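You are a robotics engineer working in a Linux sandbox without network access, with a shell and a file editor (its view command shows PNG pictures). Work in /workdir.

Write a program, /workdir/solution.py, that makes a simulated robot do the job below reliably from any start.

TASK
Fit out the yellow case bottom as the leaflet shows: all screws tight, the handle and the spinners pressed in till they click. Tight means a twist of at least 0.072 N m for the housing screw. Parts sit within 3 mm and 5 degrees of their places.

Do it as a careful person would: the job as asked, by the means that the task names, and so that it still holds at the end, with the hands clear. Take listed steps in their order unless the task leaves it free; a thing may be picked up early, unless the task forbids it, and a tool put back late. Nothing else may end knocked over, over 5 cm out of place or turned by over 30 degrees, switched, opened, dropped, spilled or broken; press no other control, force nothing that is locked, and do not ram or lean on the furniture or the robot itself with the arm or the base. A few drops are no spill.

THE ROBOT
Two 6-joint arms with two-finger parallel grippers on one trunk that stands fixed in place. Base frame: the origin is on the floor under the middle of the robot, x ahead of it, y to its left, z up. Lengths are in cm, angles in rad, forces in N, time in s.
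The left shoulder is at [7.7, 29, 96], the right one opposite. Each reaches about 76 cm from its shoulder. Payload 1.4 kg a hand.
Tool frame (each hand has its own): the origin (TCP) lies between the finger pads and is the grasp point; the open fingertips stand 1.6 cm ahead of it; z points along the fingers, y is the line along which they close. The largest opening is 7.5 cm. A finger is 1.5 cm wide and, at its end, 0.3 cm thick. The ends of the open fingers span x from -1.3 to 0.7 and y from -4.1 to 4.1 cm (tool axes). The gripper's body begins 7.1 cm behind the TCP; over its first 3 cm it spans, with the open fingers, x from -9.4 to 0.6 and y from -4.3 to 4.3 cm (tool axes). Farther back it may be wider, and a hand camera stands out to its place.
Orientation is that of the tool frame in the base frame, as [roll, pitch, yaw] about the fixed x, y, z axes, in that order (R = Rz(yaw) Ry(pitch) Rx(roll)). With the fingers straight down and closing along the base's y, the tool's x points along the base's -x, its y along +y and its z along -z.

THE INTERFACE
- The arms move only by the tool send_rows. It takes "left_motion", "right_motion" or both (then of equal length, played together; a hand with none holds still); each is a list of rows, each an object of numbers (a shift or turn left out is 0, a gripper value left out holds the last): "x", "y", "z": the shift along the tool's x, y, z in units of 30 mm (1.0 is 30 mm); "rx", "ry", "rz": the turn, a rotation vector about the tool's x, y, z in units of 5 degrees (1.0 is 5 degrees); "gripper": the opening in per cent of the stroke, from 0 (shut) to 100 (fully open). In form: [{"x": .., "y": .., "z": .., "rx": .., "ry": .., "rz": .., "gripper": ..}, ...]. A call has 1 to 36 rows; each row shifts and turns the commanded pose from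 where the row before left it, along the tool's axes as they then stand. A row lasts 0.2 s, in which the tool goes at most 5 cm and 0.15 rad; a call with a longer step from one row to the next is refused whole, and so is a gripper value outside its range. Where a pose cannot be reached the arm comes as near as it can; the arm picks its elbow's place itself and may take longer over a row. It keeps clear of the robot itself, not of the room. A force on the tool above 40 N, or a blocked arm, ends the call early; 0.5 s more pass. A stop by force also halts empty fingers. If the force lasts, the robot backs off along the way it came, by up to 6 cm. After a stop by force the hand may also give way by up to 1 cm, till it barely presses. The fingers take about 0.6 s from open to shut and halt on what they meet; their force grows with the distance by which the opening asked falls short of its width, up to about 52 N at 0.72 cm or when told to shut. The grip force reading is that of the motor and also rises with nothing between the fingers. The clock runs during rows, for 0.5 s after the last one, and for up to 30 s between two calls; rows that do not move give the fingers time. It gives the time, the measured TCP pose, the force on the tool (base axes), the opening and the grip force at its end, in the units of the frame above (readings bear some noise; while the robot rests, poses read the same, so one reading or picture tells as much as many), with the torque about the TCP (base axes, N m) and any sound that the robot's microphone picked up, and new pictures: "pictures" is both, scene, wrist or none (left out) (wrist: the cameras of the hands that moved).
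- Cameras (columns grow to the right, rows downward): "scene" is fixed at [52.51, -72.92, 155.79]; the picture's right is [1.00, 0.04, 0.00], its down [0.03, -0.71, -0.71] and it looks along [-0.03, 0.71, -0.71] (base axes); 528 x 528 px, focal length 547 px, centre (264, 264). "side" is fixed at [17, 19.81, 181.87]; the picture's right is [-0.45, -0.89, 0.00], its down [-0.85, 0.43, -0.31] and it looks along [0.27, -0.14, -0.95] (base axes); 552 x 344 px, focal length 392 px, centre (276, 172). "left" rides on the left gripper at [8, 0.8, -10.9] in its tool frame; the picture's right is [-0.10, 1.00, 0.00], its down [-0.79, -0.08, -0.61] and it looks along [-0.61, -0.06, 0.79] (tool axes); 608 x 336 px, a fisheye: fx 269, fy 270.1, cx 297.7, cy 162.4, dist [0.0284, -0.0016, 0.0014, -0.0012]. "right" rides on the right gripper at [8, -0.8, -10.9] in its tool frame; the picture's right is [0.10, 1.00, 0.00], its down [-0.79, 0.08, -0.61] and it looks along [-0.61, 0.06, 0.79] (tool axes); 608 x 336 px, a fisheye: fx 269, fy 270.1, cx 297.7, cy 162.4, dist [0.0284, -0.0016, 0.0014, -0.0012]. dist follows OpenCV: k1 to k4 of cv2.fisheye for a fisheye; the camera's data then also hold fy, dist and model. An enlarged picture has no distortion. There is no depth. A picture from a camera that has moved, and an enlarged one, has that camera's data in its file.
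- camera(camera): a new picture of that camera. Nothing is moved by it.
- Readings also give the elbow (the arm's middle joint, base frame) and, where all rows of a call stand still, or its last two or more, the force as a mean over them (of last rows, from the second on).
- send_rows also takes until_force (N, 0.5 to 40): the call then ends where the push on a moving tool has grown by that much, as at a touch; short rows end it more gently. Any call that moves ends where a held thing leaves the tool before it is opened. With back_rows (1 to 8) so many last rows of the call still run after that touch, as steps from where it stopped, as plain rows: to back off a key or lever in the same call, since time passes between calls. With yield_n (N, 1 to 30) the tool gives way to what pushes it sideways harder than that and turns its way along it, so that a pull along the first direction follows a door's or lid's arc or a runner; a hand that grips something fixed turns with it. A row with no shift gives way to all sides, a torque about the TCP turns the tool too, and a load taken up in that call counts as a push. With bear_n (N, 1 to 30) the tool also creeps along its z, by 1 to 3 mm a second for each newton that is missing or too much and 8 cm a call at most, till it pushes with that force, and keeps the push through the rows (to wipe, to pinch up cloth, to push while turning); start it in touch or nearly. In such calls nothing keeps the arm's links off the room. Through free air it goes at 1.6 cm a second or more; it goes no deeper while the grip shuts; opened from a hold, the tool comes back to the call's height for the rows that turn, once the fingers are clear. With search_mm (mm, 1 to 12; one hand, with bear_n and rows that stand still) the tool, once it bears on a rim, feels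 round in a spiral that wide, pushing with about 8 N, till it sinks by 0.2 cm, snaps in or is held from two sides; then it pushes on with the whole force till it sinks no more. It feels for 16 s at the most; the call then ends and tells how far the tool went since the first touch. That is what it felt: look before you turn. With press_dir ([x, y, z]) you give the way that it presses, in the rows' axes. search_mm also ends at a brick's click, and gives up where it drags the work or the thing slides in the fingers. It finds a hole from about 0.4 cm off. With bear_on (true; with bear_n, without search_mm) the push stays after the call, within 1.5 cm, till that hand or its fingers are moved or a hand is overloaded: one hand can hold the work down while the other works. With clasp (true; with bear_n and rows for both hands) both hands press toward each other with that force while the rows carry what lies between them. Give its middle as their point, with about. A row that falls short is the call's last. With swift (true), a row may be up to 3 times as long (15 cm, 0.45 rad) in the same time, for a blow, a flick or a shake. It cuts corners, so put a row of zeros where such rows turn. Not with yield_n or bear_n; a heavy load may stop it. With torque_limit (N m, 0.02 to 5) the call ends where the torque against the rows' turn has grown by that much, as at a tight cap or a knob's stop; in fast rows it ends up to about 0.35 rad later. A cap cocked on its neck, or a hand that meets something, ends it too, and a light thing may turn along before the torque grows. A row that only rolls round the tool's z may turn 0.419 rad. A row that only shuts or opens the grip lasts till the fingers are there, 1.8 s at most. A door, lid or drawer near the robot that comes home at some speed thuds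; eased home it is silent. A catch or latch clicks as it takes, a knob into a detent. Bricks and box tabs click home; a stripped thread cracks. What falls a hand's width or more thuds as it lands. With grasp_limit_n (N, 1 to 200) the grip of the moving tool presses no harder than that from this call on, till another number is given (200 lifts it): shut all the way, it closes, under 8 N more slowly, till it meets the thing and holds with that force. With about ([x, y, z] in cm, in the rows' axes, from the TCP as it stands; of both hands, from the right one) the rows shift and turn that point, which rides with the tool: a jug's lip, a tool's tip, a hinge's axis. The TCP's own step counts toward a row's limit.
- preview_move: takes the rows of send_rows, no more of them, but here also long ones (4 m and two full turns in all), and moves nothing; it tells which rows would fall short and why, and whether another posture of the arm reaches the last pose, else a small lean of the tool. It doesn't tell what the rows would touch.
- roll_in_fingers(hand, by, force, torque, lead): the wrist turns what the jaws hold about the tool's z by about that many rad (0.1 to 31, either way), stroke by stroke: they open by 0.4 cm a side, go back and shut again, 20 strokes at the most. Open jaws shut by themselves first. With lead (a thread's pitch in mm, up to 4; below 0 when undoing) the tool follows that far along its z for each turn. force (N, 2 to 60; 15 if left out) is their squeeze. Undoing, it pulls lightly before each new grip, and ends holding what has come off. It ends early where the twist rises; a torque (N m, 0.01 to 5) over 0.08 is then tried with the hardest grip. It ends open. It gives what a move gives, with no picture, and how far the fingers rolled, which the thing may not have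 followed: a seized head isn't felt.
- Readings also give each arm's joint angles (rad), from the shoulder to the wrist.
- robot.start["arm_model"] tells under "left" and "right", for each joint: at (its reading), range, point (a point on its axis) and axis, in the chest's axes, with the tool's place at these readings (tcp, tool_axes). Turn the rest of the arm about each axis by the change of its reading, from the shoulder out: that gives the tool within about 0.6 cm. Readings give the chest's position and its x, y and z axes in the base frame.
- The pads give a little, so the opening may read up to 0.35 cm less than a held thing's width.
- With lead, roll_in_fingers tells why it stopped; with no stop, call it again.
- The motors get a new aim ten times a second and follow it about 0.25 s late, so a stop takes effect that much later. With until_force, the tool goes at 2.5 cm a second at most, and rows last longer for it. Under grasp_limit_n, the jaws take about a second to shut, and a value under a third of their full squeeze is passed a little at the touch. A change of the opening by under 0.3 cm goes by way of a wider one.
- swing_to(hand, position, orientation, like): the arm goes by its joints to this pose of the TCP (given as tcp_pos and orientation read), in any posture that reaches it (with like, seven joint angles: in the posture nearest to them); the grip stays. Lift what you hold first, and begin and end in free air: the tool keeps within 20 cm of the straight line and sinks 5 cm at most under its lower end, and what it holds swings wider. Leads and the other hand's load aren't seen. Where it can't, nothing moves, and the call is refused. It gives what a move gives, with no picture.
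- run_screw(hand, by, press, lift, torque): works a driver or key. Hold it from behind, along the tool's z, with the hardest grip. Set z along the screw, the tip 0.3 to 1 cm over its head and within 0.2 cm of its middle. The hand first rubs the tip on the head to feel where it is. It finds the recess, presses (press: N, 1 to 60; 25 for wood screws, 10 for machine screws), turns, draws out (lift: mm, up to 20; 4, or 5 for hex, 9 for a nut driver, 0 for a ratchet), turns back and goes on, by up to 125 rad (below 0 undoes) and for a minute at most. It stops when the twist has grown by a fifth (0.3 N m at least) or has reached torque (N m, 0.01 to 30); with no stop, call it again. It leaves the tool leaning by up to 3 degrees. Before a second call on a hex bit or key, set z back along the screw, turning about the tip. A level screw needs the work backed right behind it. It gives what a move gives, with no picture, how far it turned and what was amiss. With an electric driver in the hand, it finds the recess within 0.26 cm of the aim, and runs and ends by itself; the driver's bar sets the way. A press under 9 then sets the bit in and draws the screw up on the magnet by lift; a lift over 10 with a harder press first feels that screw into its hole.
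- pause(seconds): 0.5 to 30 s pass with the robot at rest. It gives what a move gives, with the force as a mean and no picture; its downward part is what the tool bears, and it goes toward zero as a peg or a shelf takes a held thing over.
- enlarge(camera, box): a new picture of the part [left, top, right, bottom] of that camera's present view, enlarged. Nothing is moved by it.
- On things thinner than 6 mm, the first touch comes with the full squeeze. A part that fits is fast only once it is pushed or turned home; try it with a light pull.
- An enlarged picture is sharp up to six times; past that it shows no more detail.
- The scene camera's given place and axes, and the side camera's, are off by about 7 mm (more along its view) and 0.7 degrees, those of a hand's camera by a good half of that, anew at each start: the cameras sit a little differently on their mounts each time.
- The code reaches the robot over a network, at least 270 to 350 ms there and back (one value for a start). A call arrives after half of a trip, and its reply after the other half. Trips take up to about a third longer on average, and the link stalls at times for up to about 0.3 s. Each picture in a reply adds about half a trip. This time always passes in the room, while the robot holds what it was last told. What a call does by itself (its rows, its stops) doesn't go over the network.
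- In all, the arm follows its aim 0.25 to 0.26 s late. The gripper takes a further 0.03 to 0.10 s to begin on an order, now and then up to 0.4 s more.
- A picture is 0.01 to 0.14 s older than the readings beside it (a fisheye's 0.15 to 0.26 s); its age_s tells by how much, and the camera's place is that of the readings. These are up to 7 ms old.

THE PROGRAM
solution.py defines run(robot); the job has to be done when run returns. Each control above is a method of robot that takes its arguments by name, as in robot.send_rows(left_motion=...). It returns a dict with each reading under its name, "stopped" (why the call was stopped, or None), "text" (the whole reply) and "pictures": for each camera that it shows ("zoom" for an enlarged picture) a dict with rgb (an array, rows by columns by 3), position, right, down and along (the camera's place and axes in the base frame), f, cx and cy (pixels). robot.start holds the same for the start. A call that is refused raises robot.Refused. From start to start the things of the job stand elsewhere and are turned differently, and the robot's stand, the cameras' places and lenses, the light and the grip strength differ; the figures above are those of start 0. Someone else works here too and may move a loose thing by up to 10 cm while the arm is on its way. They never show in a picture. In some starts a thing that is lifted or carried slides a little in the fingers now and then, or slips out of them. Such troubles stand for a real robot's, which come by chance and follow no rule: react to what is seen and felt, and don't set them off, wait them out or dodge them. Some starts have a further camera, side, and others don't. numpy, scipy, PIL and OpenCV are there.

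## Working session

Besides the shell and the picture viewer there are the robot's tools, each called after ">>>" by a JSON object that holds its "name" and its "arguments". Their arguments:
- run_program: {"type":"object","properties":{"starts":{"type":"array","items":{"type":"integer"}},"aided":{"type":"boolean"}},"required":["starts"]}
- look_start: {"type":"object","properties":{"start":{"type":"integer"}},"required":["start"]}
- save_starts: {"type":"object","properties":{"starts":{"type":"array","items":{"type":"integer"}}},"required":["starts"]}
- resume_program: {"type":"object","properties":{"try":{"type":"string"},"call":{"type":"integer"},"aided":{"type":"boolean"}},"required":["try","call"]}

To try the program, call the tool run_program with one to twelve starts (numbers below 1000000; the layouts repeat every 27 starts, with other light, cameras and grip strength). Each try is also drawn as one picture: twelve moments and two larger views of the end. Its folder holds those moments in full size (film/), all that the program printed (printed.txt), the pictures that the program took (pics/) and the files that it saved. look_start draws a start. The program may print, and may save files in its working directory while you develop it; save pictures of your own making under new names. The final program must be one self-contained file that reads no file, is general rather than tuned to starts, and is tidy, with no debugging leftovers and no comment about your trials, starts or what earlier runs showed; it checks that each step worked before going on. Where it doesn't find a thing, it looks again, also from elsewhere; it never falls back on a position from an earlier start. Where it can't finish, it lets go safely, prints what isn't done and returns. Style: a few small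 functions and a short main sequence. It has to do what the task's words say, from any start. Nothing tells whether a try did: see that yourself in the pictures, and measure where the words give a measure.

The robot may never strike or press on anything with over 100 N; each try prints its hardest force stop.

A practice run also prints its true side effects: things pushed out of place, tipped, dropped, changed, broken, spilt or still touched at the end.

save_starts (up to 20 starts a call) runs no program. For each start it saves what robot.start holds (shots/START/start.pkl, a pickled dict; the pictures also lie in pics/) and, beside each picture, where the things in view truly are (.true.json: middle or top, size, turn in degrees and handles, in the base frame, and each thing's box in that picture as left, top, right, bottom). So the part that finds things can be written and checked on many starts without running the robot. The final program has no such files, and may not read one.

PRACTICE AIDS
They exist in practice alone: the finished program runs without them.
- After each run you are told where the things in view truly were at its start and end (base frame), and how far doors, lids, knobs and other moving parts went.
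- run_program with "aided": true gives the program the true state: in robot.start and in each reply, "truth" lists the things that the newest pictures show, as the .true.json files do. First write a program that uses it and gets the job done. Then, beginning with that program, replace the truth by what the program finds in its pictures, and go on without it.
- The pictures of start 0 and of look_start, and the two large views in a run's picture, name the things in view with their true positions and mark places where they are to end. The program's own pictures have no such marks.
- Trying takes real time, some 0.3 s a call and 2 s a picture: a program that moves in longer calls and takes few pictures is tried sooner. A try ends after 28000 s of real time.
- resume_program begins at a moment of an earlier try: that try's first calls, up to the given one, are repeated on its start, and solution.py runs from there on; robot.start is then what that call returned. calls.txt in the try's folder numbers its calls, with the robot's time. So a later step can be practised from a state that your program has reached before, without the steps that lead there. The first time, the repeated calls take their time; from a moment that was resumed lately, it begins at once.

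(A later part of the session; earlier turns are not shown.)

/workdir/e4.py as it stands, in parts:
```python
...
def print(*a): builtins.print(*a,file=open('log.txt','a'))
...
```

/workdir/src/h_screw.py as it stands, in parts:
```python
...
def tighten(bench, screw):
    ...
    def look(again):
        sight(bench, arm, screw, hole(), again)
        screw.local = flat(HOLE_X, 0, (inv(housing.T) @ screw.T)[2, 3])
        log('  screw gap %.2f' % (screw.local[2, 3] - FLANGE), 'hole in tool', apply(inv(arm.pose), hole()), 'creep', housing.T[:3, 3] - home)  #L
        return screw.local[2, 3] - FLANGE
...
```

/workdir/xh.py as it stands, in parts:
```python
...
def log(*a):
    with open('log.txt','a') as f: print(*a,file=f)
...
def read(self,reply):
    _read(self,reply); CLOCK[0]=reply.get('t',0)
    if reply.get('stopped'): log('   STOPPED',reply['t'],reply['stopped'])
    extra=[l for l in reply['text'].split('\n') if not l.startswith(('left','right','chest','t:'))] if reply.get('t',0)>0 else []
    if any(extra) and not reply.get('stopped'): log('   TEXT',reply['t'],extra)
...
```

```bash
cd /workdir && ls runs | tail -8 && for s in 0 2 4 7 9 13; do echo "=== $s"; grep -E "^(plan|TROUBLE|GAVE|CRASH|DONE|FIND|FOUND|NOT FOUND|tighten|draw|  SEATED|  STAGED|   STOPPED)" runs/033_start$s/log.txt | cut -c1-170 | head -70; done 2>&1 | head -150
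```

```text
031_start13
032_start13
033_start0
033_start13
033_start2
033_start4
033_start7
033_start9
=== 0
plan housing [49.34 40.08 73.99] -> [61.49 14.84 78.79] goal left tilt 29.999999999999996 headings -7.229976503202391 -2.139836659459141 cost 1.79
  SEATED housing over seat -0.09 clicks 0
plan housing [66.68 37.67 73.99] -> [49.09 15.23 78.87] goal left tilt 39.0 headings -15.558897730052983 -2.104629365201955 cost 2.31
  SEATED housing over seat -0.05 clicks 0
plan housing [50.81 28.88 73.99] -> [49.25  3.5  77.96] stand left tilt 24.0 headings -5.965179680582348 -1.9739627494876821 cost 3.65
plan housing [49.32  3.4  78.09] -> [60.46 -8.96 78.89] goal right tilt 33.0 headings -2.218633484226961 -2.1840773280549595 cost 2.04
  SEATED housing over seat -0.09 clicks 0
plan housing [61.13 26.41 73.99] -> [48.2  -8.23 78.85] goal left tilt 29.999999999999996 headings 3.250501887685914 -2.1608937873561964 cost 3.50
  SEATED housing over seat -0.06 clicks 0
plan screw [ 36.75 -26.56  75.54] -> [61.3  12.34 80.15] goal left tilt 42.0 headings -53.339574306268496 -12.090547088612912 cost 2.77
  SEATED screw over seat -0.07 clicks 0
tighten left tilt 35.999999999999986 [ 35. -10.]
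GAVE UP tighten a screw doesn't get tight
plan screw [ 40.26 -38.06  76.22] -> [48.28 13.43 79.92] goal right tilt 36.0 headings 6.686167508002646 49.69153902148158 cost 2.11
  SEATED screw over seat -0.11 clicks 0
tighten left tilt 17.999999999999986 [  15. -105.]
   STOPPED 1804.9 stopped in row 30 (left hand): the held thing left the tool; the commanded pose is now the measured one
GAVE UP tighten the case isn't where it was
plan screw [ 38.23 -30.28  75.33] -> [59.44 -5.32 79.88] goal right tilt 33.0 headings 6.8458270766487415 25.432876012588476 cost 1.96
   STOPPED 1850.4 stopped in row 8 (right hand): the held thing left the tool; the commanded pose is now the measured one
TROUBLE stopped in row 8 (right hand): the held thing left the tool; the commanded pose is now the measured one
FIND screw [ 38.63 -30.22  78.27]
NOT FOUND the screw is not to be found
plan screw [ 39.34 -33.95  75.37] -> [59.44 -5.32 79.88] goal right tilt 33.0 headings -13.058612076881115 25.432876012588476 cost 1.96
TROUBLE the case isn't where it was
GAVE UP screw  File "solution.py", line 1271, in hop
CRASH Traceback (most recent call last):
=== 2
plan housing [53.65 38.54 73.76] -> [64.08 13.89 78.56] goal left tilt 33.0 headings 2.4572845262656187 -1.4568700115816473 cost 2.05
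  SEATED housing over seat -0.08 clicks 0
plan housing [52.35 27.63 73.76] -> [51.77 14.24 78.59] goal left tilt 14.999999999999998 headings 89.80433904877458 -91.50293443406827 cost 2.48
TROUBLE the case isn't where it was
GAVE UP housing  File "solution.py", line 1271, in hop
CRASH Traceback (most recent call last):
=== 4
plan housing [52.97 43.95 74.03] -> [62.66 17.28 78.83] goal left tilt 29.999999999999996 headings 17.159750375354488 -0.2695285833072655 cost 1.84
  SEATED housing over seat -0.11 clicks 0
plan housing [49.06 32.62 74.03] -> [50.21 17.5  78.88] goal left tilt 14.999999999999998 headings 62.31678059864195 -90.18102898512 cost 2.23
  SEATED housing over seat -0.15 clicks 0
plan housing [59.08 28.87 74.03] -> [50.92  5.58 78.07] stand left tilt 21.0 headings -0.9387978160253414 -0.30561585705141964 cost 4.57
plan housing [50.67  5.57 78.17] -> [62.41 -6.47 79.03] goal right tilt 36.0 headings -0.10458499443772519 -0.2661215576939167 cost 2.37
  SEATED housing over seat -0.10 clicks 0
plan housing [67.66 40.38 74.03] -> [51.11  5.49 78.02] stand left tilt 36.0 headings 25.62913261368427 -90.38098362117145 cost 5.20
plan housing [50.9   5.63 78.16] -> [50.17 -6.34 79.03] goal right tilt 39.0 headings 89.54141517668378 -0.45087142469120356 cost 2.65
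  SEATED housing over seat -0.00 clicks 0
plan screw [ 41.69 -23.53  75.58] -> [62.64 15.   80.03] goal left tilt 42.0 headings -58.964114262469934 -10.173779218021258 cost 2.75
  SEATED screw over seat -0.33 clicks 0
tighten left tilt 39.0 [ 40. -10.]
   STOPPED 999.1 stopped in row 6 (left hand): the held thing left the tool; the commanded pose is now the measured one
plan screw [ 39.71 -35.34  76.22] -> [50.4  15.48 79.91] goal right tilt 42.0 headings 40.65883643516244 50.206769782294984 cost 2.57
  SEATED screw over seat -0.16 clicks 0
tighten left tilt 20.999999999999982 [  15. -105.]
   STOPPED 1485.7 stopped in row 5 (left hand): the force on the tool passed its limit at 40 N (the readings are from after the stop); the commanded pose is now the measu
GAVE UP tighten stopped in row 5 (left hand): the force on the tool passed its limit at 40 N (the readings are from after the stop); the commanded pose is now the measure
plan screw [ 40.9  -31.54  75.34] -> [63.14 -2.96 79.64] goal right tilt 42.0 headings 20.986975915443878 10.268894747419434 cost 2.65
TROUBLE the case isn't where it was
GAVE UP screw  File "solution.py", line 1271, in hop
CRASH Traceback (most recent call last):
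=== 7
plan housing [50.96 41.51 74.28] -> [63.68 18.   79.08] goal left tilt 33.0 headings 4.255280246440982 -1.2753108167038503 cost 1.91
  SEATED housing over seat -0.13 clicks 0
plan housing [53.05 30.51 74.28] -> [51.27 18.13 79.22] goal left tilt 12.0 headings 85.96663652285676 -91.3177003751604 cost 2.43
  SEATED housing over seat -0.36 clicks 0
plan housing [62.98 33.28 74.28] -> [51.82  6.44 78.64] stand left tilt 29.999999999999996 headings 6.885449301909215 -1.4135412792004844 cost 4.43
plan housing [51.55  6.27 78.37] -> [62.97 -5.72 79.23] goal right tilt 39.0 headings -1.2996709115520488 -1.3135374298428417 cost 2.52
  SEATED housing over seat -0.06 clicks 0
draw nearer [76.28 36.34 74.41] [2.37 1.93 3.67] [ 0.3  -0.09 -0.02 -0.22  0.05 -0.11] q2 0.758279219884178
FIND housing [68.32 35.56 74.41]
FOUND [76.11 36.67 74.28] 128.36183293206523
draw nearer [76.08 36.96 74.4 ] [2.37 1.93 3.67] [ 0.32  0.32 -0.04  0.12 -0.51  0.2 ] q2 0.7881780565739269
   STOPPED 408.5 stopped in row 9 (left hand): the force on the tool passed its limit at 40 N (the readings are from after the stop); the commanded pose is now the measur
TROUBLE stopped in row 9 (left hand): the force on the tool passed its limit at 40 N (the readings are from after the stop); the commanded pose is now the measured one
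draw nearer [76.09 36.56 74.34] [2.36 1.92 3.68] [0.18 0.17 0.02 0.06 0.21 0.21] q2 0.7639880352023187
FIND housing [68.13 35.77 74.34]
FOUND [76.31 36.68 74.28] 128.05629679951358
draw nearer [76.16 36.94 74.42] [2.37 1.93 3.67] [ 0.42  0.07 -0.1  -0.01 -0.03 -0.05] q2 0.7494680983271821
FIND housing [68.19 36.19 74.42]
FOUND [76.35 36.73 74.28] 127.80221891317291
draw nearer [76.16 36.98 74.4 ] [2.36 1.93 3.67] [ 0.13  0.17 -0.03 -0.14  0.25 -0.04] q2 0.7682789403262612
FIND housing [68.2  36.22 74.4 ]
FOUND [76.3  36.69 74.28] 127.96362377160769
draw nearer [76.17 36.96 74.39] [2.37 1.93 3.67] [ 0.34  0.03 -0.04  0.06 -0.25 -0.  ] q2 0.767603763516598
FIND housing [68.2  36.2  74.39]
FOUND [76.33 36.67 74.28] 128.0962730163952
draw nearer [76.14 36.95 74.4 ] [2.37 1.93 3.67] [ 0.39 -0.11  0.01  0.1  -0.25 -0.18] q2 0.7659231472423557
FIND housing [68.18 36.2  74.4 ]
FOUND [75.85 36.7  74.28] 130.61101354719207
draw nearer [75.83 37.01 74.41] [2.4  1.91 3.67] [ 0.22  0.15 -0.02 -0.09  0.38  0.04] q2 0.8089076947146503
   STOPPED 575.3 stopped in row 9 (left hand): the force on the tool passed its limit at 40 N (the readings are from after the stop); the commanded pose is now the measur
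TROUBLE stopped in row 9 (left hand): the force on the tool passed its limit at 40 N (the readings are from after the stop); the commanded pose is now the measured one
GAVE UP housing Traceback (most recent call last):
plan screw [ 40.5  -22.03  75.83] -> [63.6  15.57 80.07] goal left tilt 39.0 headings -59.31536481275934 -11.494392490546856 cost 2.46
  SEATED screw over seat -0.14 clicks 0
tighten left tilt 39.0 [ 35. -10.]
plan screw [ 42.86 -33.82  76.48] -> [51.96 15.34 80.26] goal right tilt 42.0 headings 20.548817829801013 47.22495558898401 cost 2.76
  SEATED screw over seat -0.40 clicks 0
tighten left tilt 20.999999999999982 [  10. -110.]
   STOPPED 1528.3 stopped in row 9 (left hand): the held thing left the tool; the commanded pose is now the measured one
plan screw [ 41.62 -26.19  75.44] -> [62.87 -3.48 80.16] goal right tilt 39.0 headings 1.2577932075379092 8.043009695340572 cost 2.58
  SEATED screw over seat -0.31 clicks 0
tighten left tilt 48.0 [ -5. -55.]
plan handle [43.36 31.59 74.28] -> [57.04  5.86 78.39] goal left tilt 45.0 headings -78.07962660193974 -92.23391234981618 cost 3.98
  SEATED handle over seat -0.02 clicks 1
plan bush [ 48.17 -19.73  75.88] -> [64.14 19.09 81.67] goal left tilt 42.0 headings -42.90016779314332 -12.429742908501565 cost 3.28
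  SEATED bush over seat -0.26 clicks 0
plan bush [ 48.9  -23.52  76.46] -> [51.05  3.39 79.58] stand right tilt 27.0 headings -2.9052212392320675 27.481356658231174 cost 3.48
plan bush [50.9   3.83 79.56] -> [51.34 19.99 81.61] goal left tilt 24.0 headings -32.2052409764801 -12.562088738650232 cost 1.90
  SEATED bush over seat -0.19 clicks 0
plan bush [ 49.46 -27.59  75.72] -> [62.83 -7.32 81.56] goal right tilt 36.0 headings -3.3308791838176504 27.154438247899538 cost 2.25
  SEATED bush over seat -0.15 clicks 0
plan spinner [ 58.83 -25.14  76.53] -> [51.74 19.63 81.82] stand right tilt 51.0 headings 77.92221141857021 57.30034677902831 cost 8.61
  STAGED spinner over seat 0.24 clicks 0
plan spinner [51.92 20.16 82.28] -> [51.92 20.16 82.28] stand left tilt 24.0 headings 57.15972248277683 -62.83968355467556 cost 3.99
  STAGED spinner over seat 0.35 clicks 0
plan spinner [51.51 19.82 82.08] -> [64.08 19.15 81.75] goal left tilt 36.0 headings 27.183100255881712 -2.7619245840402495 cost 2.15
  SEATED spinner over seat -0.00 clicks 1
plan spinner [ 57.25 -33.77  76.28] -> [51.61 19.83 82.08] stand right tilt 54.0 headings -12.051294296779812 27.857957106083695 cost 7.16
  STAGED spinner over seat 0.08 clicks 0
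plan spinner [51.64 20.23 82.26] -> [51.64 20.23 81.96] goal left tilt 14.999999999999998 headings -62.66016147202352 87.33976354213951 cost 2.11
  SEATED spinner over seat -0.04 clicks 1
plan spinner [ 65.88 -35.85  76.24] -> [62.83 -7.46 81.68] goal right tilt 42.0 headings -12.466297578984513 -2.5646537471244013 cost 2.78
  SEATED spinner over seat 0.09 clicks 1
DONE
=== 9
plan housing [47.72 28.61 74.07] -> [61.97  3.47 78.87] goal left tilt 39.0 headings 13.17834973206502 -2.8186939814247505 cost 2.30
  SEATED housing over seat -0.06 clicks 0
plan housing [57.43 30.45 74.07] -> [49.41  3.94 78.87] goal left tilt 24.0 headings 13.724211006742797 -2.7062115516017555 cost 1.60
TROUBLE the housing isn't where it was
FIND housing [57.43 30.45 74.07]
FOUND [66.03 29.23 74.07] 80.63060661563377
plan housing [66.03 29.23 74.07] -> [49.41  3.94 78.87] goal left tilt 33.0 headings -9.369393384366235 -2.7062115516017555 cost 2.03
  SEATED housing over seat -0.10 clicks 0
plan housing [50.21 18.49 74.07] -> [49.46 -7.82 78.16] stand left tilt 29.999999999999996 headings -12.120321624705449 -32.789337239946995 cost 3.63
plan housing [49.64 -7.89 78.26] -> [ 60.67 -20.24  79.14] goal right tilt 27.0 headings -32.76120252120036 -2.7455417740838657 cost 1.81
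  SEATED housing over seat -0.11 clicks 0
plan housing [61.01 17.1  74.07] -> [49.67 -7.76 78.16] stand left tilt 33.0 headings -28.89391600347703 -32.731262928555005 cost 3.53
plan housing [49.65 -7.62 78.24] -> [ 48.31 -19.57  79.11] goal right tilt 21.0 headings -32.677166931987955 -2.6116394432264602 cost 1.58
  SEATED housing over seat -0.13 clicks 0
plan screw [ 37.83 -46.63  75.62] -> [61.63  1.18 79.9 ] goal right tilt 42.0 headings -16.656972751893882 27.278944313894876 cost 2.62
  SEATED screw over seat -0.15 clicks 0
tighten right tilt 45.00000000000001 [60. -5.]
   STOPPED 880.0 stopped in row 2 (right hand): the held thing left the tool; the commanded pose is now the measured one
   STOPPED 1144.5 stopped in row 19 (right hand): the held thing left the tool; the commanded pose is now the measured one
   STOPPED 1176.1 stopped in row 22 (right hand): the arm was blocked (hand on something outside); the commanded pose is now the measured one
   STOPPED 1307.8 stopped in row 16 (right hand): the held thing left the tool; the commanded pose is now the measured one
   STOPPED 1474.2 stopped in row 18 (right hand): the held thing left the tool; the commanded pose is now the measured one
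   STOPPED 1506.1 stopped in row 23 (right hand): the arm was blocked (hand on something outside); the commanded pose is now the measured one
   STOPPED 1606.0 stopped in row 23 (right hand): the arm was blocked (hand on something outside); the commanded pose is now the measured one
GAVE UP tighten a screw doesn't get tight
```

```bash
cd /workdir && for s in 9 13; do echo "=== $s"; grep -E "^(plan|TROUBLE|GAVE|CRASH|DONE|FIND|FOUND|NOT FOUND|tighten|draw|  SEATED|  STAGED|   STOPPED)" runs/033_start$s/log.txt | sed -E 's/([0-9]\.[0-9]{2})[0-9]+/\1/g' | cut -c1-130 | tail -n +$([ $s = 9 ] && echo 28 || echo 1) | head -90; done 2>&1
```

```text
=== 9
plan screw [ 39.49 -34.67  75.35] -> [51.63  3.56 80.29] goal right tilt 29.99 headings -16.02 45.97 cost 1.78
  SEATED screw over seat -0.20 clicks 0
tighten left tilt 20.99 [  10. -110.]
GAVE UP tighten the case isn't where it was
plan screw [ 39.08 -38.84  75.35] -> [ 62.45 -16.04  79.77] goal right tilt 29.99 headings -16.37 5.79 cost 1.91
TROUBLE the case isn't where it was
GAVE UP screw  File "solution.py", line 1271, in hop
CRASH Traceback (most recent call last):
=== 13
plan housing [48.65 39.92 73.93] -> [62.66 14.65 78.73] goal left tilt 29.99 headings 37.27 -0.66 cost 1.90
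  SEATED housing over seat -0.09 clicks 0
plan housing [68.   39.97 73.93] -> [50.28 14.8  78.88] goal left tilt 39.0 headings 3.36 -0.51 cost 2.33
  SEATED housing over seat -0.06 clicks 0
plan housing [54.5  29.01 73.93] -> [50.77  3.08 78.08] stand left tilt 24.0 headings 6.61 -0.59 cost 3.89
plan housing [50.86  2.75 78.05] -> [62.23 -9.19 78.9 ] goal right tilt 36.0 headings -0.91 -0.77 cost 2.18
  SEATED housing over seat -0.06 clicks 0
plan housing [66.6  30.4  73.93] -> [49.91 -8.98 78.7 ] goal left tilt 39.0 headings 1.52 -0.92 cost 2.59
  SEATED housing over seat -0.02 clicks 0
plan screw [ 39.26 -20.21  75.48] -> [62.54 12.09 80.02] goal left tilt 36.0 headings -54.56 -10.68 cost 2.25
  SEATED screw over seat -0.34 clicks 0
tighten left tilt 39.0 [ 30. -10.]
plan screw [ 39.24 -24.18  75.83] -> [50.59 11.99 79.92] goal right tilt 36.0 headings 4.88 48.29 cost 2.19
   STOPPED 898.3 stopped in row 8 (right hand): the held thing left the tool; the commanded pose is now the measured one
TROUBLE stopped in row 8 (right hand): the held thing left the tool; the commanded pose is now the measured one
FIND screw [ 39.73 -23.95  78.16]
NOT FOUND the screw is not to be found
plan screw [ 38.7  -32.01  75.32] -> [50.59 11.99 79.92] goal right tilt 36.0 headings 4.96 48.29 cost 2.19
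  SEATED screw over seat -0.44 clicks 0
tighten left tilt 20.99 [  15. -105.]
plan screw [ 39.06 -28.28  75.18] -> [62.34 -7.35 79.91] goal right tilt 36.0 headings 23.84 8.61 cost 2.19
  SEATED screw over seat 0.28 clicks 0
tighten right tilt 42.00 [  5. -25.]
GAVE UP tighten a screw doesn't get tight
plan handle [36.41 30.09 73.93] -> [56.66  2.13 78.14] goal left tilt 48.0 headings -85.27 -91.29 cost 4.28
  SEATED handle over seat -0.03 clicks 1
plan bush [ 47.62 -22.57  75.53] -> [63.51 15.47 81.43] goal left tilt 48.0 headings -46.46 -31.25 cost 3.75
  SEATED bush over seat 0.02 clicks 0
   STOPPED 4622.7 stopped in row 5 (left hand): the arm was blocked (hand on something outside); the commanded pose is now the mea
TROUBLE stopped in row 5 (left hand): the arm was blocked (hand on something outside); the commanded pose is now the measured one
TROUBLE no way to bring a bush to its place
TROUBLE no way to bring a bush to its place
TROUBLE no way to bring a bush to its place
TROUBLE no way to bring a bush to its place
TROUBLE no way to bring a bush to its place
TROUBLE no way to bring a bush to its place
TROUBLE no way to bring a bush to its place
GAVE UP bush Traceback (most recent call last):
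TROUBLE no way to bring a bush to its place
TROUBLE no way to bring a bush to its place
TROUBLE no way to bring a bush to its place
TROUBLE no way to bring a bush to its place
TROUBLE no way to bring a bush to its place
TROUBLE no way to bring a bush to its place
TROUBLE no way to bring a bush to its place
TROUBLE no way to bring a bush to its place
GAVE UP bush Traceback (most recent call last):
TROUBLE no way to bring a bush to its place
TROUBLE no way to bring a bush to its place
TROUBLE no way to bring a bush to its place
TROUBLE no way to bring a bush to its place
TROUBLE no way to bring a bush to its place
TROUBLE no way to bring a bush to its place
TROUBLE no way to bring a bush to its place
TROUBLE no way to bring a bush to its place
GAVE UP bush Traceback (most recent call last):
TROUBLE no way to bring a bush to its place
TROUBLE no way to bring a bush to its place
TROUBLE no way to bring a bush to its place
TROUBLE no way to bring a bush to its place
TROUBLE no way to bring a bush to its place
TROUBLE no way to bring a bush to its place
TROUBLE no way to bring a bush to its place
TROUBLE no way to bring a bush to its place
GAVE UP bush Traceback (most recent call last):
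DONE
```

View /workdir/runs/033_start7/film.png

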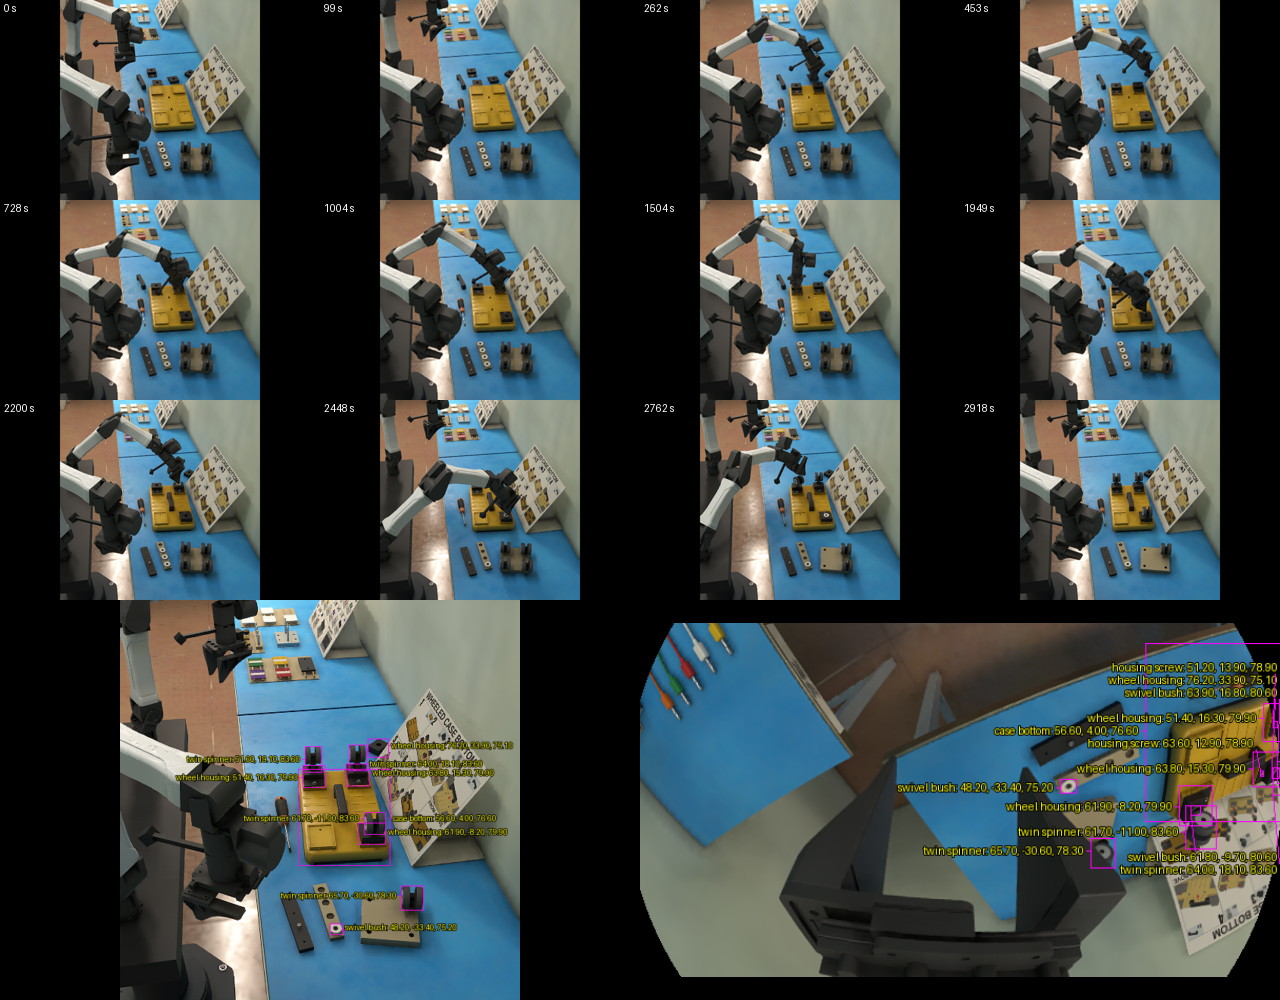

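```bash
cd /workdir && cat > tl.py <<'E'
import sys,re
# tl.py run n : compact view of the n-th tighten of a run
L=open(f'runs/{sys.argv[1]}/log.txt').read().split('\n'); n=int(sys.argv[2])
idx=[i for i,l in enumerate(L) if l.startswith('tighten')]
i=idx[n]; print(L[i]); out=[]; cur=''
for l in L[i+1:]:
    if l.startswith(('plan','GAVE','DONE')): print(l[:100]); break
    if 'screw gap' in l:
        m=re.match(r'\s*screw gap (\S+) hole in tool (\[.*?\]) creep (\[.*?\])',l); print('   gap',m[1],'creep',m[3])
    elif l.startswith('    turn'):
        m=re.match(r'\s*turn t(\d+) \[(.*?)\] lag \[(.*?)\].* w (\S+) q2 (\S+)',l); g=[float(x) for x in m[2].split()]
        cur='t%s off[%.2f %.2f %.2f | %.1f %.1f %.1f] lag[%s] w%s'%(m[1],*g,' '.join(m[3].replace('.','').split()),m[4])
    elif l.startswith('  stroke'): cur=l.strip()[7:]+' '+cur
    elif l.startswith('    back'):
        m=re.match(r'\s*back t(\d+) miss (\[.*?\])',l); print(cur,'miss',' '.join(m[2].split())); cur=''
    elif 'STOPPED' in l or 'TEXT' in l: print(l[:110])
    elif 'TRUTH' in l: print(l)
print(cur)
E
python3 tl.py 033_start0 0 | awk 'NR<30 || NR%4==0' | cut -c1-150 | head -70
```

```text
tighten left tilt 35.999999999999986 [ 35. -10.]
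   gap 0.46 creep [-0.05 -0.1   0.03]
0 rise 0.46 twist 0.18 True t562 off[-0.08 0.24 -0.09 | 0.2 0.5 0.4] lag[3 -3 7 -14 -3 -4] w0.81 miss [0.05 0.13 0.19]
1 rise 0.46 twist -0.16 True t569 off[0.08 0.27 -0.16 | 0.0 -0.1 0.2] lag[4 -1 -6 9 -1 1] w0.82 miss [0.14 0.13 0.22]
2 rise 0.46 twist 0.03 True t576 off[0.12 0.21 -0.08 | 0.2 -0.1 0.2] lag[3 -3 2 2 -5 1] w0.8 miss [-0.07 0.04 0.17]
   gap 0.38 creep [-0.07 -0.14  0.04]
3 rise 0.38 twist -0.16 True t585 off[0.04 0.26 -0.10 | 0.2 -0.2 0.3] lag[3 2 -10 10 -5 0] w0.77 miss [-0.04 0.01 0.16]
4 rise 0.38 twist -0.24 True t592 off[0.08 0.29 -0.14 | 0.1 -0.3 0.3] lag[4 2 -12 15 -3 1] w0.81 miss [0.02 0.02 0.16]
5 rise 0.38 twist -0.23 True t599 off[0.06 0.27 -0.07 | 0.1 -0.3 0.2] lag[4 3 -10 11 -3 3] w0.81 miss [-0.02 0.09 0.21]
   gap 0.35 creep [ 0.03 -0.15  0.01]
6 rise 0.35 twist -0.16 True t607 off[0.02 0.29 -0.10 | -0.0 0.1 0.2] lag[5 1 -6 4 1 1] w0.78 miss [ 0.14 -0.07 0.16]
7 rise 0.35 twist -0.04 True t614 off[0.06 0.20 -0.03 | -0.1 0.1 0.2] lag[4 -1 1 -1 2 -0] w0.8 miss [ 0.22 -0.04 0.19]
8 rise 0.35 twist -0.22 True t620 off[0.16 0.17 -0.00 | -0.1 -0.6 0.3] lag[3 3 -11 18 -2 -1] w0.8 miss [-0. -0.07 0.16]
   gap 0.30 creep [ 0.01 -0.13  0.03]
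9 rise 0.30 twist -0.12 True t629 off[0.05 0.23 -0.13 | -0.0 -0.1 0.4] lag[4 0 -7 8 -2 -2] w0.75 miss [ 0.06 -0.09 0.18]
10 rise 0.30 twist -0.21 True t636 off[0.13 0.21 -0.01 | -0.1 -0.3 0.0] lag[5 2 -6 9 3 3] w0.83 miss [-0.03 -0.02 0.15]
11 rise 0.30 twist 0.08 True t643 off[0.11 0.24 -0.09 | 0.1 0.0 0.4] lag[4 -4 4 -1 -3 -1] w0.8 miss [-0.08 0.08 0.16]
   gap 0.29 creep [ 0.03 -0.19  0.03]
12 rise 0.29 twist 0.09 True t652 off[0.06 0.31 -0.09 | 0.1 0.2 0.5] lag[5 -3 4 -5 -3 -2] w0.8 miss [-0.14 0.12 0.12]
13 rise 0.29 twist -0.18 True t658 off[-0.05 0.41 -0.10 | 0.3 0.2 0.2] lag[5 2 -7 1 -2 3] w0.81 miss [-0.02 -0. 0.22]
14 rise 0.29 twist -0.13 True t665 off[0.04 0.30 -0.05 | 0.1 0.0 0.1] lag[5 1 -3 2 -0 3] w0.82 miss [-0.02 0.01 0.13]
   gap 0.26 creep [ 0.04 -0.13  0.01]
15 rise 0.26 twist -0.19 True t674 off[0.14 0.25 -0.08 | -0.2 -0.2 0.2] lag[6 0 -5 10 4 1] w0.8 miss [-0.09 -0.03 0.15]
16 rise 0.26 twist -0.16 True t681 off[0.06 0.27 -0.06 | -0.2 0.1 0.0] lag[6 -0 -2 2 7 3] w0.82 miss [ 0.11 -0.02 0.11]
17 rise 0.26 twist -0.06 True t688 off[0.10 0.23 -0.09 | -0.2 0.2 0.0] lag[6 -4 4 -1 8 2] w0.81 miss [-0.06 0.01 0.11]
   gap 0.22 creep [ 0.02 -0.07  0.01]
18 rise 0.22 twist -0.04 True t697 off[0.04 0.27 -0.10 | 0.0 0.2 0.1] lag[5 -3 2 -4 3 2] w0.74 miss [-0.04 -0.02 0.14]
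19 rise 0.22 twist -0.22 True t704 off[0.03 0.22 -0.03 | -0.3 -0.0 0.1] lag[5 3 -7 6 6 0] w0.83 miss [ 0.01 -0.08 0.15]
20 rise 0.22 twist -0.23 True t711 off[0.02 0.20 -0.12 | -0.3 -0.1 0.2] lag[5 2 -10 11 5 -1] w0.79 miss [ 0.03 -0.06 0.14]
22 rise 0.20 twist 0.02 True t726 off[0.01 0.25 -0.11 | 0.0 0.3 0.2] lag[5 -4 5 -7 2 1] w0.78 miss [ 0.24 -0.04 0.15]
25 rise 0.16 twist -0.05 True t749 off[0.11 0.20 -0.07 | -0.3 0.1 0.0] lag[6 -3 3 -0 8 1] w0.79 miss [ 0.03 -0.01 0.19]
28 rise 0.13 twist -0.18 True t770 off[0.03 0.22 -0.11 | -0.2 0.1 0.1] lag[5 1 -6 6 5 1] w0.8 miss [-0.1 0.06 0.11]
31 rise 0.11 twist 0.03 True t792 off[0.08 0.18 -0.07 | -0.3 0.2 0.2] lag[5 -4 6 -4 6 -2] w0.79 miss [-0.04 0.07 0.13]
34 rise 0.07 twist -0.17 True t815 off[0.08 0.15 -0.03 | -0.3 -0.2 0.2] lag[4 2 -8 11 3 -2] w0.82 miss [-0.1 -0.09 0.18]
37 rise 0.06 twist -0.20 True t837 off[-0.01 0.19 -0.07 | -0.4 -0.1 0.5] lag[4 4 -13 11 2 -7] w0.83 miss [ 0.02 -0.01 0.15]
40 rise 0.04 twist -0.27 True t860 off[0.05 0.26 -0.02 | -0.6 0.2 -0.1] lag[9 2 -4 2 15 3] w0.75 miss [ 0.06 -0.04 0.16]
43 rise -0.00 twist -0.05 True t885 off[-0.03 0.20 -0.11 | -0.4 0.3 0.4] lag[5 -1 -2 -1 6 -7] w0.77 miss [ 0.06 -0.03 0.14]
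46 rise -0.04 twist -0.34 True t911 off[0.01 0.21 -0.17 | -0.6 0.0 -0.1] lag[7 2 -12 13 13 1] w0.76 miss [ 0.11 -0.05 0.18]
49 rise -0.10 twist -0.28 True t936 off[-0.10 0.03 -0.20 | -0.8 -0.1 0.3] lag[3 6 -22 22 9 -10] w0.77 miss [ 0.17 -0.06 0.17]
52 rise -0.09 twist -0.19 True t963 off[-0.14 0.17 -0.16 | -0.6 0.4 0.3] lag[6 3 -11 5 10 -7] w0.75 miss [-0.07 0.09 0.17]
55 rise -0.10 twist -0.12 True t988 off[-0.14 0.24 -0.18 | -0.4 0.4 0.4] lag[6 2 -8 1 6 -7] w0.74 miss [-0.11 0.06 0.16]
58 rise -0.06 twist -0.26 True t1014 off[-0.06 0.15 -0.17 | -0.9 0.2 0.1] lag[7 2 -11 9 16 -5] w0.77 miss [-0.04 -0.03 0.14]
61 rise -0.08 twist -0.03 True t1040 off[-0.12 0.01 -0.17 | -1.0 0.6 0.5] lag[5 -1 -3 -1 14 -14] w0.74 miss [0.1 0.02 0.22]
64 rise -0.12 twist -0.19 True t1066 off[-0.17 0.14 -0.02 | -0.5 0.5 -0.0] lag[5 5 -7 -3 12 -2] w0.74 miss [0.01 0.01 0.18]
67 rise -0.09 twist -0.17 True t1092 off[-0.19 0.15 -0.17 | -0.8 0.8 -0.1] lag[7 -1 -2 -8 19 -2] w0.72 miss [-0.08 0.02 0.18]
70 rise -0.08 twist 0.07 True t1119 off[-0.27 0.24 -0.16 | -0.5 1.2 0.6] lag[7 -3 6 -21 11 -12] w0.75 miss [ 0.04 -0.04 0.17]
73 rise -0.11 twist -0.04 True t1144 off[-0.22 0.08 -0.11 | -0.6 0.9 0.1] lag[5 -1 2 -13 14 -6] w0.75 miss [-0.04 0.07 0.14]
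76 rise -0.09 twist -0.01 True t1171 off[-0.20 0.09 -0.19 | -0.6 1.1 -0.1] lag[6 -5 8 -18 17 -3] w0.72 miss [ 0.1 -0.07 0.22]
79 rise -0.08 twist -0.09 True t1196 off[-0.15 0.18 -0.15 | -0.9 0.8 0.3] lag[8 -2 1 -9 18 -8] w0.76 miss [-0.05 -0.02 0.18]
82 rise -0.09 twist 0.13 True t1223 off[-0.17 0.11 -0.09 | -0.6 1.2 0.3] lag[6 -6 15 -26 14 -9] w0.77 miss [ 0.13 -0.04 0.03]
85 rise -0.12 twist -0.06 True t1249 off[-0.14 0.02 -0.11 | -0.9 0.8 -0.1] lag[6 -3 5 -12 20 -5] w0.78 miss [0.01 0.07 0.14]
88 rise -0.11 twist 0.03 True t1275 off[-0.07 -0.13 -0.16 | -1.0 0.5 0.2] lag[3 -4 3 -3 15 -12] w0.73 miss [0.06 0. 0.2 ]
91 rise -0.12 twist 0.17 True t1301 off[-0.17 -0.08 -0.13 | -0.8 0.9 0.4] lag[2 -5 10 -17 11 -14] w0.77 miss [-0.01 0.07 0.15]
94 rise -0.12 twist 0.19 True t1328 off[-0.22 -0.00 -0.12 | -0.8 1.3 0.4] lag[4 -7 16 -27 14 -14] w0.75 miss [-0.01 -0.02 0.19]
```

```bash
cd /workdir && python3 tl.py 033_start0 1 | cut -c1-150 | head -60; python3 tl.py 033_start4 1 | cut -c1-150 | head -40
```

```text
tighten left tilt 17.999999999999986 [  15. -105.]
   gap 0.51 creep [ 0.09 -0.38 -0.2 ]
0 rise 0.51 twist 0.06 True t1479 off[0.19 0.29 -0.11 | 0.3 -0.2 0.6] lag[5 -2 -0 6 -6 -6] w0.77 miss [0.04 0.11 0.34]
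1 rise 0.51 twist -0.05 True t1491 off[0.08 0.37 -0.08 | 0.5 0.1 0.5] lag[5 -3 2 -3 -8 -3] w0.83 miss [0.04 0.18 0.31]
2 rise 0.51 twist 0.10 True t1502 off[0.05 0.40 -0.08 | 0.7 0.0 0.6] lag[5 -1 -2 0 -11 -6] w0.8 miss [ 0.06 -0.02 0.36]
   gap 0.38 creep [ 0.05 -0.45 -0.19]
3 rise 0.38 twist -0.22 True t1515 off[0.19 0.30 -0.04 | 0.4 -0.1 0.3] lag[5 -5 7 -4 -7 0] w0.81 miss [ 0.13 -0.07 0.24]
4 rise 0.38 twist -0.03 True t1527 off[0.15 0.32 -0.05 | 0.3 -0.1 0.3] lag[6 -1 0 1 -5 1] w0.79 miss [-0.08 0.03 0.2 ]
5 rise 0.38 twist 0.10 True t1538 off[0.13 0.43 -0.07 | 0.4 -0.2 0.4] lag[7 1 -4 4 -8 1] w0.79 miss [-0.08 0.02 0.24]
   gap 0.26 creep [ 0.17 -0.41 -0.2 ]
6 rise 0.26 twist 0.14 True t1552 off[-0.03 0.28 -0.10 | -0.1 0.3 0.5] lag[7 1 -5 2 3 -2] w0.8 miss [0. 0.05 0.19]
7 rise 0.26 twist 0.24 True t1563 off[-0.04 0.27 -0.09 | -0.1 0.1 0.4] lag[6 3 -9 5 2 -2] w0.83 miss [-0.04 -0.06 0.24]
8 rise 0.26 twist 0.20 True t1575 off[-0.03 0.22 -0.07 | -0.4 0.2 0.4] lag[7 2 -8 5 8 1] w0.78 miss [ 0.18 -0.12 0.22]
   gap 0.15 creep [ 0.17 -0.41 -0.2 ]
9 rise 0.15 twist -0.13 True t1589 off[0.09 0.15 -0.05 | -0.4 0.2 0.4] lag[7 -4 4 -2 8 -1] w0.83 miss [0.05 0.01 0.23]
10 rise 0.15 twist -0.07 True t1601 off[0.02 0.38 -0.07 | 0.2 0.3 0.4] lag[8 -2 1 -5 -1 1] w0.8 miss [-0.06 0.01 0.23]
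11 rise 0.15 twist 0.09 True t1612 off[-0.03 0.36 -0.05 | -0.1 0.2 0.3] lag[8 2 -5 -1 2 2] w0.8 miss [ 0.07 -0.05 0.21]
   gap 0.07 creep [ 0.18 -0.34 -0.19]
12 rise 0.07 twist 0.20 True t1626 off[-0.01 0.27 -0.10 | -0.4 0.1 0.3] lag[9 3 -9 6 8 4] w0.76 miss [-0.08 -0.01 0.22]
13 rise 0.07 twist 0.28 True t1638 off[-0.03 0.34 -0.11 | -0.4 0.2 0.4] lag[10 4 -12 7 8 2] w0.79 miss [-0.01 0.02 0.15]
14 rise 0.07 twist 0.20 True t1649 off[0.01 0.32 -0.14 | -0.5 0.1 0.1] lag[10 3 -11 7 9 9] w0.78 miss [ 0.06 -0.08 0.23]
   gap 0.00 creep [ 0.17 -0.33 -0.2 ]
15 rise 0.00 twist -0.40 True t1666 off[-0.00 0.27 -0.11 | -0.6 0.7 -0.0] lag[11 -7 7 -12 13 11] w0.75 miss [-0.07 0.01 0.2 ]
16 rise 0.00 twist -0.27 True t1682 off[-0.10 0.26 -0.14 | -0.6 0.7 -0.1] lag[10 -5 2 -10 13 13] w0.75 miss [-0.02 -0.03 0.14]
17 rise 0.00 twist -0.06 True t1698 off[-0.04 0.35 -0.18 | -0.7 0.5 0.1] lag[12 -2 -4 -2 14 11] w0.74 miss [-0.07 -0.02 0.12]
   gap -0.09 creep [ 0.18 -0.3  -0.2 ]
18 rise -0.09 twist 0.09 True t1715 off[-0.08 0.27 -0.20 | -0.4 0.5 0.4] lag[9 -2 -6 1 9 1] w0.73 miss [-0.02 -0.06 0.16]
19 rise -0.09 twist -0.11 True t1730 off[-0.01 0.44 -0.18 | -0.3 0.7 0.7] lag[12 -5 1 -5 8 1] w0.77 miss [ 0.02 -0.03 0.13]
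20 rise -0.09 twist 0.16 True t1746 off[-0.05 0.43 -0.18 | -0.2 0.5 0.7] lag[11 -1 -7 2 6 -2] w0.75 miss [ 0.05 -0.03 0.21]
   gap -0.10 creep [ 0.16 -0.29 -0.19]
21 rise -0.10 twist -0.13 True t1763 off[0.35 1.11 -0.13 | 1.0 -0.2 0.6] lag[19 -3 0 -2 -18 9] w0.76 miss [0.09 0.06 0.05]
   gap -0.10 creep [ 0.71  0.47 -0.15]
   STOPPED 1804.9 stopped in row 30 (left hand): the held thing left the tool; the commanded pose is now the m
GAVE UP tighten the case isn't where it was
23 rise -0.10 twist -0.35 False 22 rise -0.10 twist -0.35 False t1779 off[-1.25 0.20 -0.28 | -1.0 3.6 0.3] lag[9 -8 -0 -47 38 6] w0.0
tighten left tilt 20.999999999999982 [  15. -105.]
   gap 0.52 creep [-0.11 -0.36 -0.25]
0 rise 0.52 twist -0.36 True t1259 off[0.23 0.34 -0.16 | 0.6 -0.0 0.5] lag[5 -9 10 -2 -9 -4] w0.78 miss [-0.17 0.27 0.25]
   gap 0.42 creep [-0.02 -0.24 -0.13]
1 rise 0.42 twist -0.52 True t1283 off[0.06 0.09 -0.24 | 0.1 0.4 0.3] lag[2 -12 12 -7 -0 -3] w0.79 miss [-0.18 0.19 0.17]
2 rise 0.42 twist -0.41 True t1295 off[0.02 0.33 -0.25 | 0.6 0.4 0.5] lag[4 -10 8 -7 -9 -6] w0.79 miss [-0.1 0.07 0.11]
   gap 0.33 creep [-0.09 -0.31 -0.25]
3 rise 0.33 twist -0.37 True t1308 off[0.16 0.31 -0.36 | 0.5 0.1 0.5] lag[4 -12 7 1 -8 -4] w0.83 miss [-0.12 -0. 0.25]
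4 rise 0.33 twist -0.12 True t1320 off[0.14 0.24 -0.15 | 0.5 -0.1 0.4] lag[3 -5 3 2 -8 -4] w0.78 miss [0.04 0.14 0.25]
5 rise 0.33 twist -0.13 True t1332 off[0.12 0.23 -0.14 | 0.7 0.1 0.8] lag[2 -6 6 1 -11 -14] w0.79 miss [ 0.02 -0.02 0.24]
   gap 0.21 creep [-0.02 -0.38 -0.29]
6 rise 0.21 twist -0.95 True t1346 off[0.07 0.07 -0.15 | 0.7 0.4 0.2] lag[-2 -14 20 -14 -10 -6] w0.79 miss [-0.05 0.03 0.2 ]
7 rise 0.21 twist -0.39 True t1358 off[0.05 0.18 -0.16 | 0.8 0.3 0.8] lag[-1 -9 11 -6 -13 -15] w0.79 miss [-0.1 0.16 0.19]
8 rise 0.21 twist -0.43 True t1370 off[0.02 0.26 -0.17 | 1.1 0.4 0.8] lag[-0 -10 12 -9 -16 -16] w0.79 miss [ 0.2 -0.01 0.22]
   gap 0.12 creep [-0.01 -0.41 -0.29]
9 rise 0.12 twist -1.03 True t1385 off[0.15 0.04 -0.12 | 0.7 0.4 0.5] lag[-2 -16 25 -15 -10 -12] w0.78 miss [-0.06 0.02 0.19]
10 rise 0.12 twist -0.99 True t1397 off[0.09 0.17 -0.17 | 0.9 0.6 0.7] lag[-1 -16 24 -16 -13 -14] w0.83 miss [ 0.1 -0.13 0.19]
11 rise 0.12 twist -0.99 True t1409 off[0.16 0.01 -0.19 | 1.0 0.4 0.6] lag[-5 -17 25 -13 -16 -16] w0.78 miss [0.04 0.07 0.2 ]
   gap 0.06 creep [-0.   -0.44 -0.26]
12 rise 0.06 twist -0.67 True t1423 off[0.10 0.21 -0.16 | 1.1 0.2 0.4] lag[-2 -12 16 -11 -18 -8] w0.78 miss [-0.05 0.09 0.24]
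13 rise 0.06 twist -0.60 True t1435 off[0.11 0.20 -0.16 | 1.4 0.3 0.9] lag[-3 -12 17 -9 -22 -20] w0.78 miss [0.01 0.05 0.27]
14 rise 0.06 twist -0.77 True t1447 off[0.12 0.11 -0.15 | 1.4 0.3 0.7] lag[-5 -14 21 -11 -22 -19] w0.78 miss [-0.11 0.15 0.26]
   gap -0.01 creep [ 0.01 -0.51 -0.29]
15 rise -0.01 twist -0.50 True t1465 off[0.11 0.25 -0.22 | 1.6 0.2 1.0] lag[-4 -12 15 -7 -26 -22] w0.79 miss [-0.44 -0.31 0.16]
   gap 0.06 creep [ 0.29 -0.12 -0.47]
   STOPPED 1485.7 stopped in row 5 (left hand): the force on the tool passed its limit at 40 N (the readings a
GAVE UP tighten stopped in row 5 (left hand): the force on the tool passed its limit at 40 N (the re
16 rise 0.06 twist 36.10 False t1484 off[3.88 -3.11 -0.14 | 1.9 -22.4 118.0] lag[380 300 -265 283 522 -145] w0.0
```

```bash
cd /workdir && python3 tl.py 033_start9 0 | grep -E "gap|STOP|GAVE|tighten" | cut -c1-110 | head -50; python3 tl.py 033_start9 1 | cut -c1-150 | tail -22; python3 tl.py 033_start13 2 | grep -E "gap|STOP|GAVE|tighten" | awk 'NR<6||NR%6==0' | cut -c1-110
```

```text
tighten right tilt 45.00000000000001 [60. -5.]
   gap 0.39 creep [ 0.07 -0.02 -0.06]
   gap 0.37 creep [-0.03 -0.12 -0.08]
   gap 0.33 creep [ 0.11 -0.13 -0.07]
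   gap 0.30 creep [ 0.1  -0.19 -0.07]
   gap 0.23 creep [ 0.17 -0.1  -0.08]
   gap 0.19 creep [ 0.2  -0.11 -0.06]
   gap 0.15 creep [ 0.21 -0.16 -0.06]
   gap 0.12 creep [ 0.27 -0.2  -0.07]
   gap 0.07 creep [ 0.26 -0.19 -0.04]
   gap 0.04 creep [ 0.41 -0.28 -0.07]
   STOPPED 880.0 stopped in row 2 (right hand): the held thing left the tool; the commanded pose is now the me
   gap 0.04 creep [ 0.54  0.14 -0.03]
   gap -0.04 creep [0.75 0.14 0.07]
   gap -0.05 creep [ 0.6   0.01 -0.06]
   gap -0.07 creep [ 0.51  0.05 -0.06]
   gap -0.09 creep [ 0.54  0.04 -0.06]
   gap -0.08 creep [ 0.62  0.03 -0.06]
   gap -0.08 creep [ 0.63  0.06 -0.06]
   gap -0.07 creep [ 0.65  0.04 -0.06]
   gap -0.08 creep [ 0.69  0.04 -0.06]
   STOPPED 1144.5 stopped in row 19 (right hand): the held thing left the tool; the commanded pose is now the 
   gap -0.08 creep [ 0.97  0.14 -0.  ]
   STOPPED 1176.1 stopped in row 22 (right hand): the arm was blocked (hand on something outside); the command
   gap -0.09 creep [1.53 0.82 0.02]
   gap -0.07 creep [1.49 0.91 0.  ]
   gap -0.07 creep [ 1.48  0.95 -0.02]
   gap -0.07 creep [1.68 1.14 0.01]
   STOPPED 1307.8 stopped in row 16 (right hand): the held thing left the tool; the commanded pose is now the 
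   gap -0.07 creep [ 1.56  1.14 -0.02]
   gap -0.07 creep [1.68 1.25 0.  ]
   gap -0.08 creep [1.66 1.28 0.04]
   gap -0.08 creep [1.59 1.35 0.02]
   gap -0.07 creep [1.6  1.47 0.01]
   STOPPED 1474.2 stopped in row 18 (right hand): the held thing left the tool; the commanded pose is now the 
   gap -0.09 creep [ 2.06  1.63 -0.01]
   STOPPED 1506.1 stopped in row 23 (right hand): the arm was blocked (hand on something outside); the command
   gap -0.08 creep [2.22 1.7  0.05]
   gap -0.07 creep [2.16 1.7  0.06]
   gap -0.07 creep [1.97 1.66 0.01]
   STOPPED 1606.0 stopped in row 23 (right hand): the arm was blocked (hand on something outside); the command
GAVE UP tighten a screw doesn't get tight
2 rise 0.47 twist 1.51 True t1820 off[0.14 0.38 -0.41 | 0.2 -0.1 0.1] lag[6 1 -19 14 -4 5] w0.76 miss [-0.09 0.12 0.05]
   gap 0.37 creep [-0.34 -0.35 -0.33]
   TEXT 1834.3 ['stops so far: 3']
   TEXT 1835.9 ['stops so far: 3']
3 rise 0.37 twist 2.78 True t1834 off[0.23 0.40 -0.31 | 0.3 -0.5 0.5] lag[6 11 -33 27 -9 -2] w0.79 miss [-0.55 -0.37 0.17]
   TEXT 1839.0 ['stops so far: 3']
   TEXT 1840.2 ['stops so far: 3']
   TEXT 1841.4 ['stops so far: 3']
   gap 0.38 creep [ 0.24  0.04 -0.43]
   TEXT 1845.0 ['stops so far: 3']
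   TEXT 1846.1 ['stops so far: 3']
   TEXT 1847.2 ['stops so far: 3']
   TEXT 1848.3 ['stops so far: 3']
   TEXT 1850.1 ['stops so far: 3']
   TEXT 1851.4 ['stops so far: 3']
   TEXT 1859.8 ['stops so far: 3']
   TEXT 1861.6 ['stops so far: 3']
4 rise 0.38 twist 27.74 True t1851 off[1.85 -1.50 0.54 | -5.4 -7.5 117.4] lag[444 528 196 94 980 -18] w0.81 miss [ -4.78 -24.66 -2.8 ]
   TEXT 1865.0 ['stops so far: 3']
   TEXT 1866.2 ['stops so far: 3']
GAVE UP tighten the case isn't where it was

tighten right tilt 42.00000000000001 [  5. -25.]
   gap 0.67 creep [-0.04  0.05  0.04]
   gap 0.67 creep [-0.17 -0.19  0.18]
   gap 0.67 creep [-0.11 -0.27  0.12]
   gap 0.67 creep [-0.16 -0.27  0.18]
   gap 0.67 creep [ 0.13 -0.25  0.05]
   gap 0.67 creep [ 0.15 -0.26  0.05]
   gap 0.67 creep [ 0.17 -0.23  0.06]
   gap 0.67 creep [ 0.18 -0.22  0.03]
   gap 0.67 creep [ 0.12 -0.26  0.06]
   gap 0.67 creep [-0.02 -0.28  0.08]
   gap 0.67 creep [ 0.15 -0.25  0.05]
   gap 0.67 creep [ 0.19 -0.29  0.03]
   gap 0.67 creep [ 0.14 -0.21  0.02]
   gap 0.67 creep [ 0.08 -0.19  0.05]
   gap 0.67 creep [ 0.18 -0.23  0.02]
   gap 0.67 creep [ 0.22 -0.29  0.04]
   gap 0.67 creep [ 0.13 -0.27  0.09]
   gap 0.67 creep [ 0.37 -0.2   0.05]
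   gap 0.67 creep [ 0.29 -0.09  0.07]
   gap 0.67 creep [ 0.3  -0.14  0.04]
   gap 0.67 creep [ 0.24 -0.14  0.06]
   gap 0.67 creep [ 0.33 -0.18  0.05]
   gap 0.67 creep [ 0.26 -0.19  0.07]
   gap 0.67 creep [ 0.32 -0.19  0.05]
   gap 0.67 creep [ 0.42 -0.05  0.05]
   gap 0.67 creep [ 0.39 -0.17  0.06]
   gap 0.67 creep [ 0.38 -0.17  0.05]
   gap 0.67 creep [ 0.42 -0.19  0.03]
```

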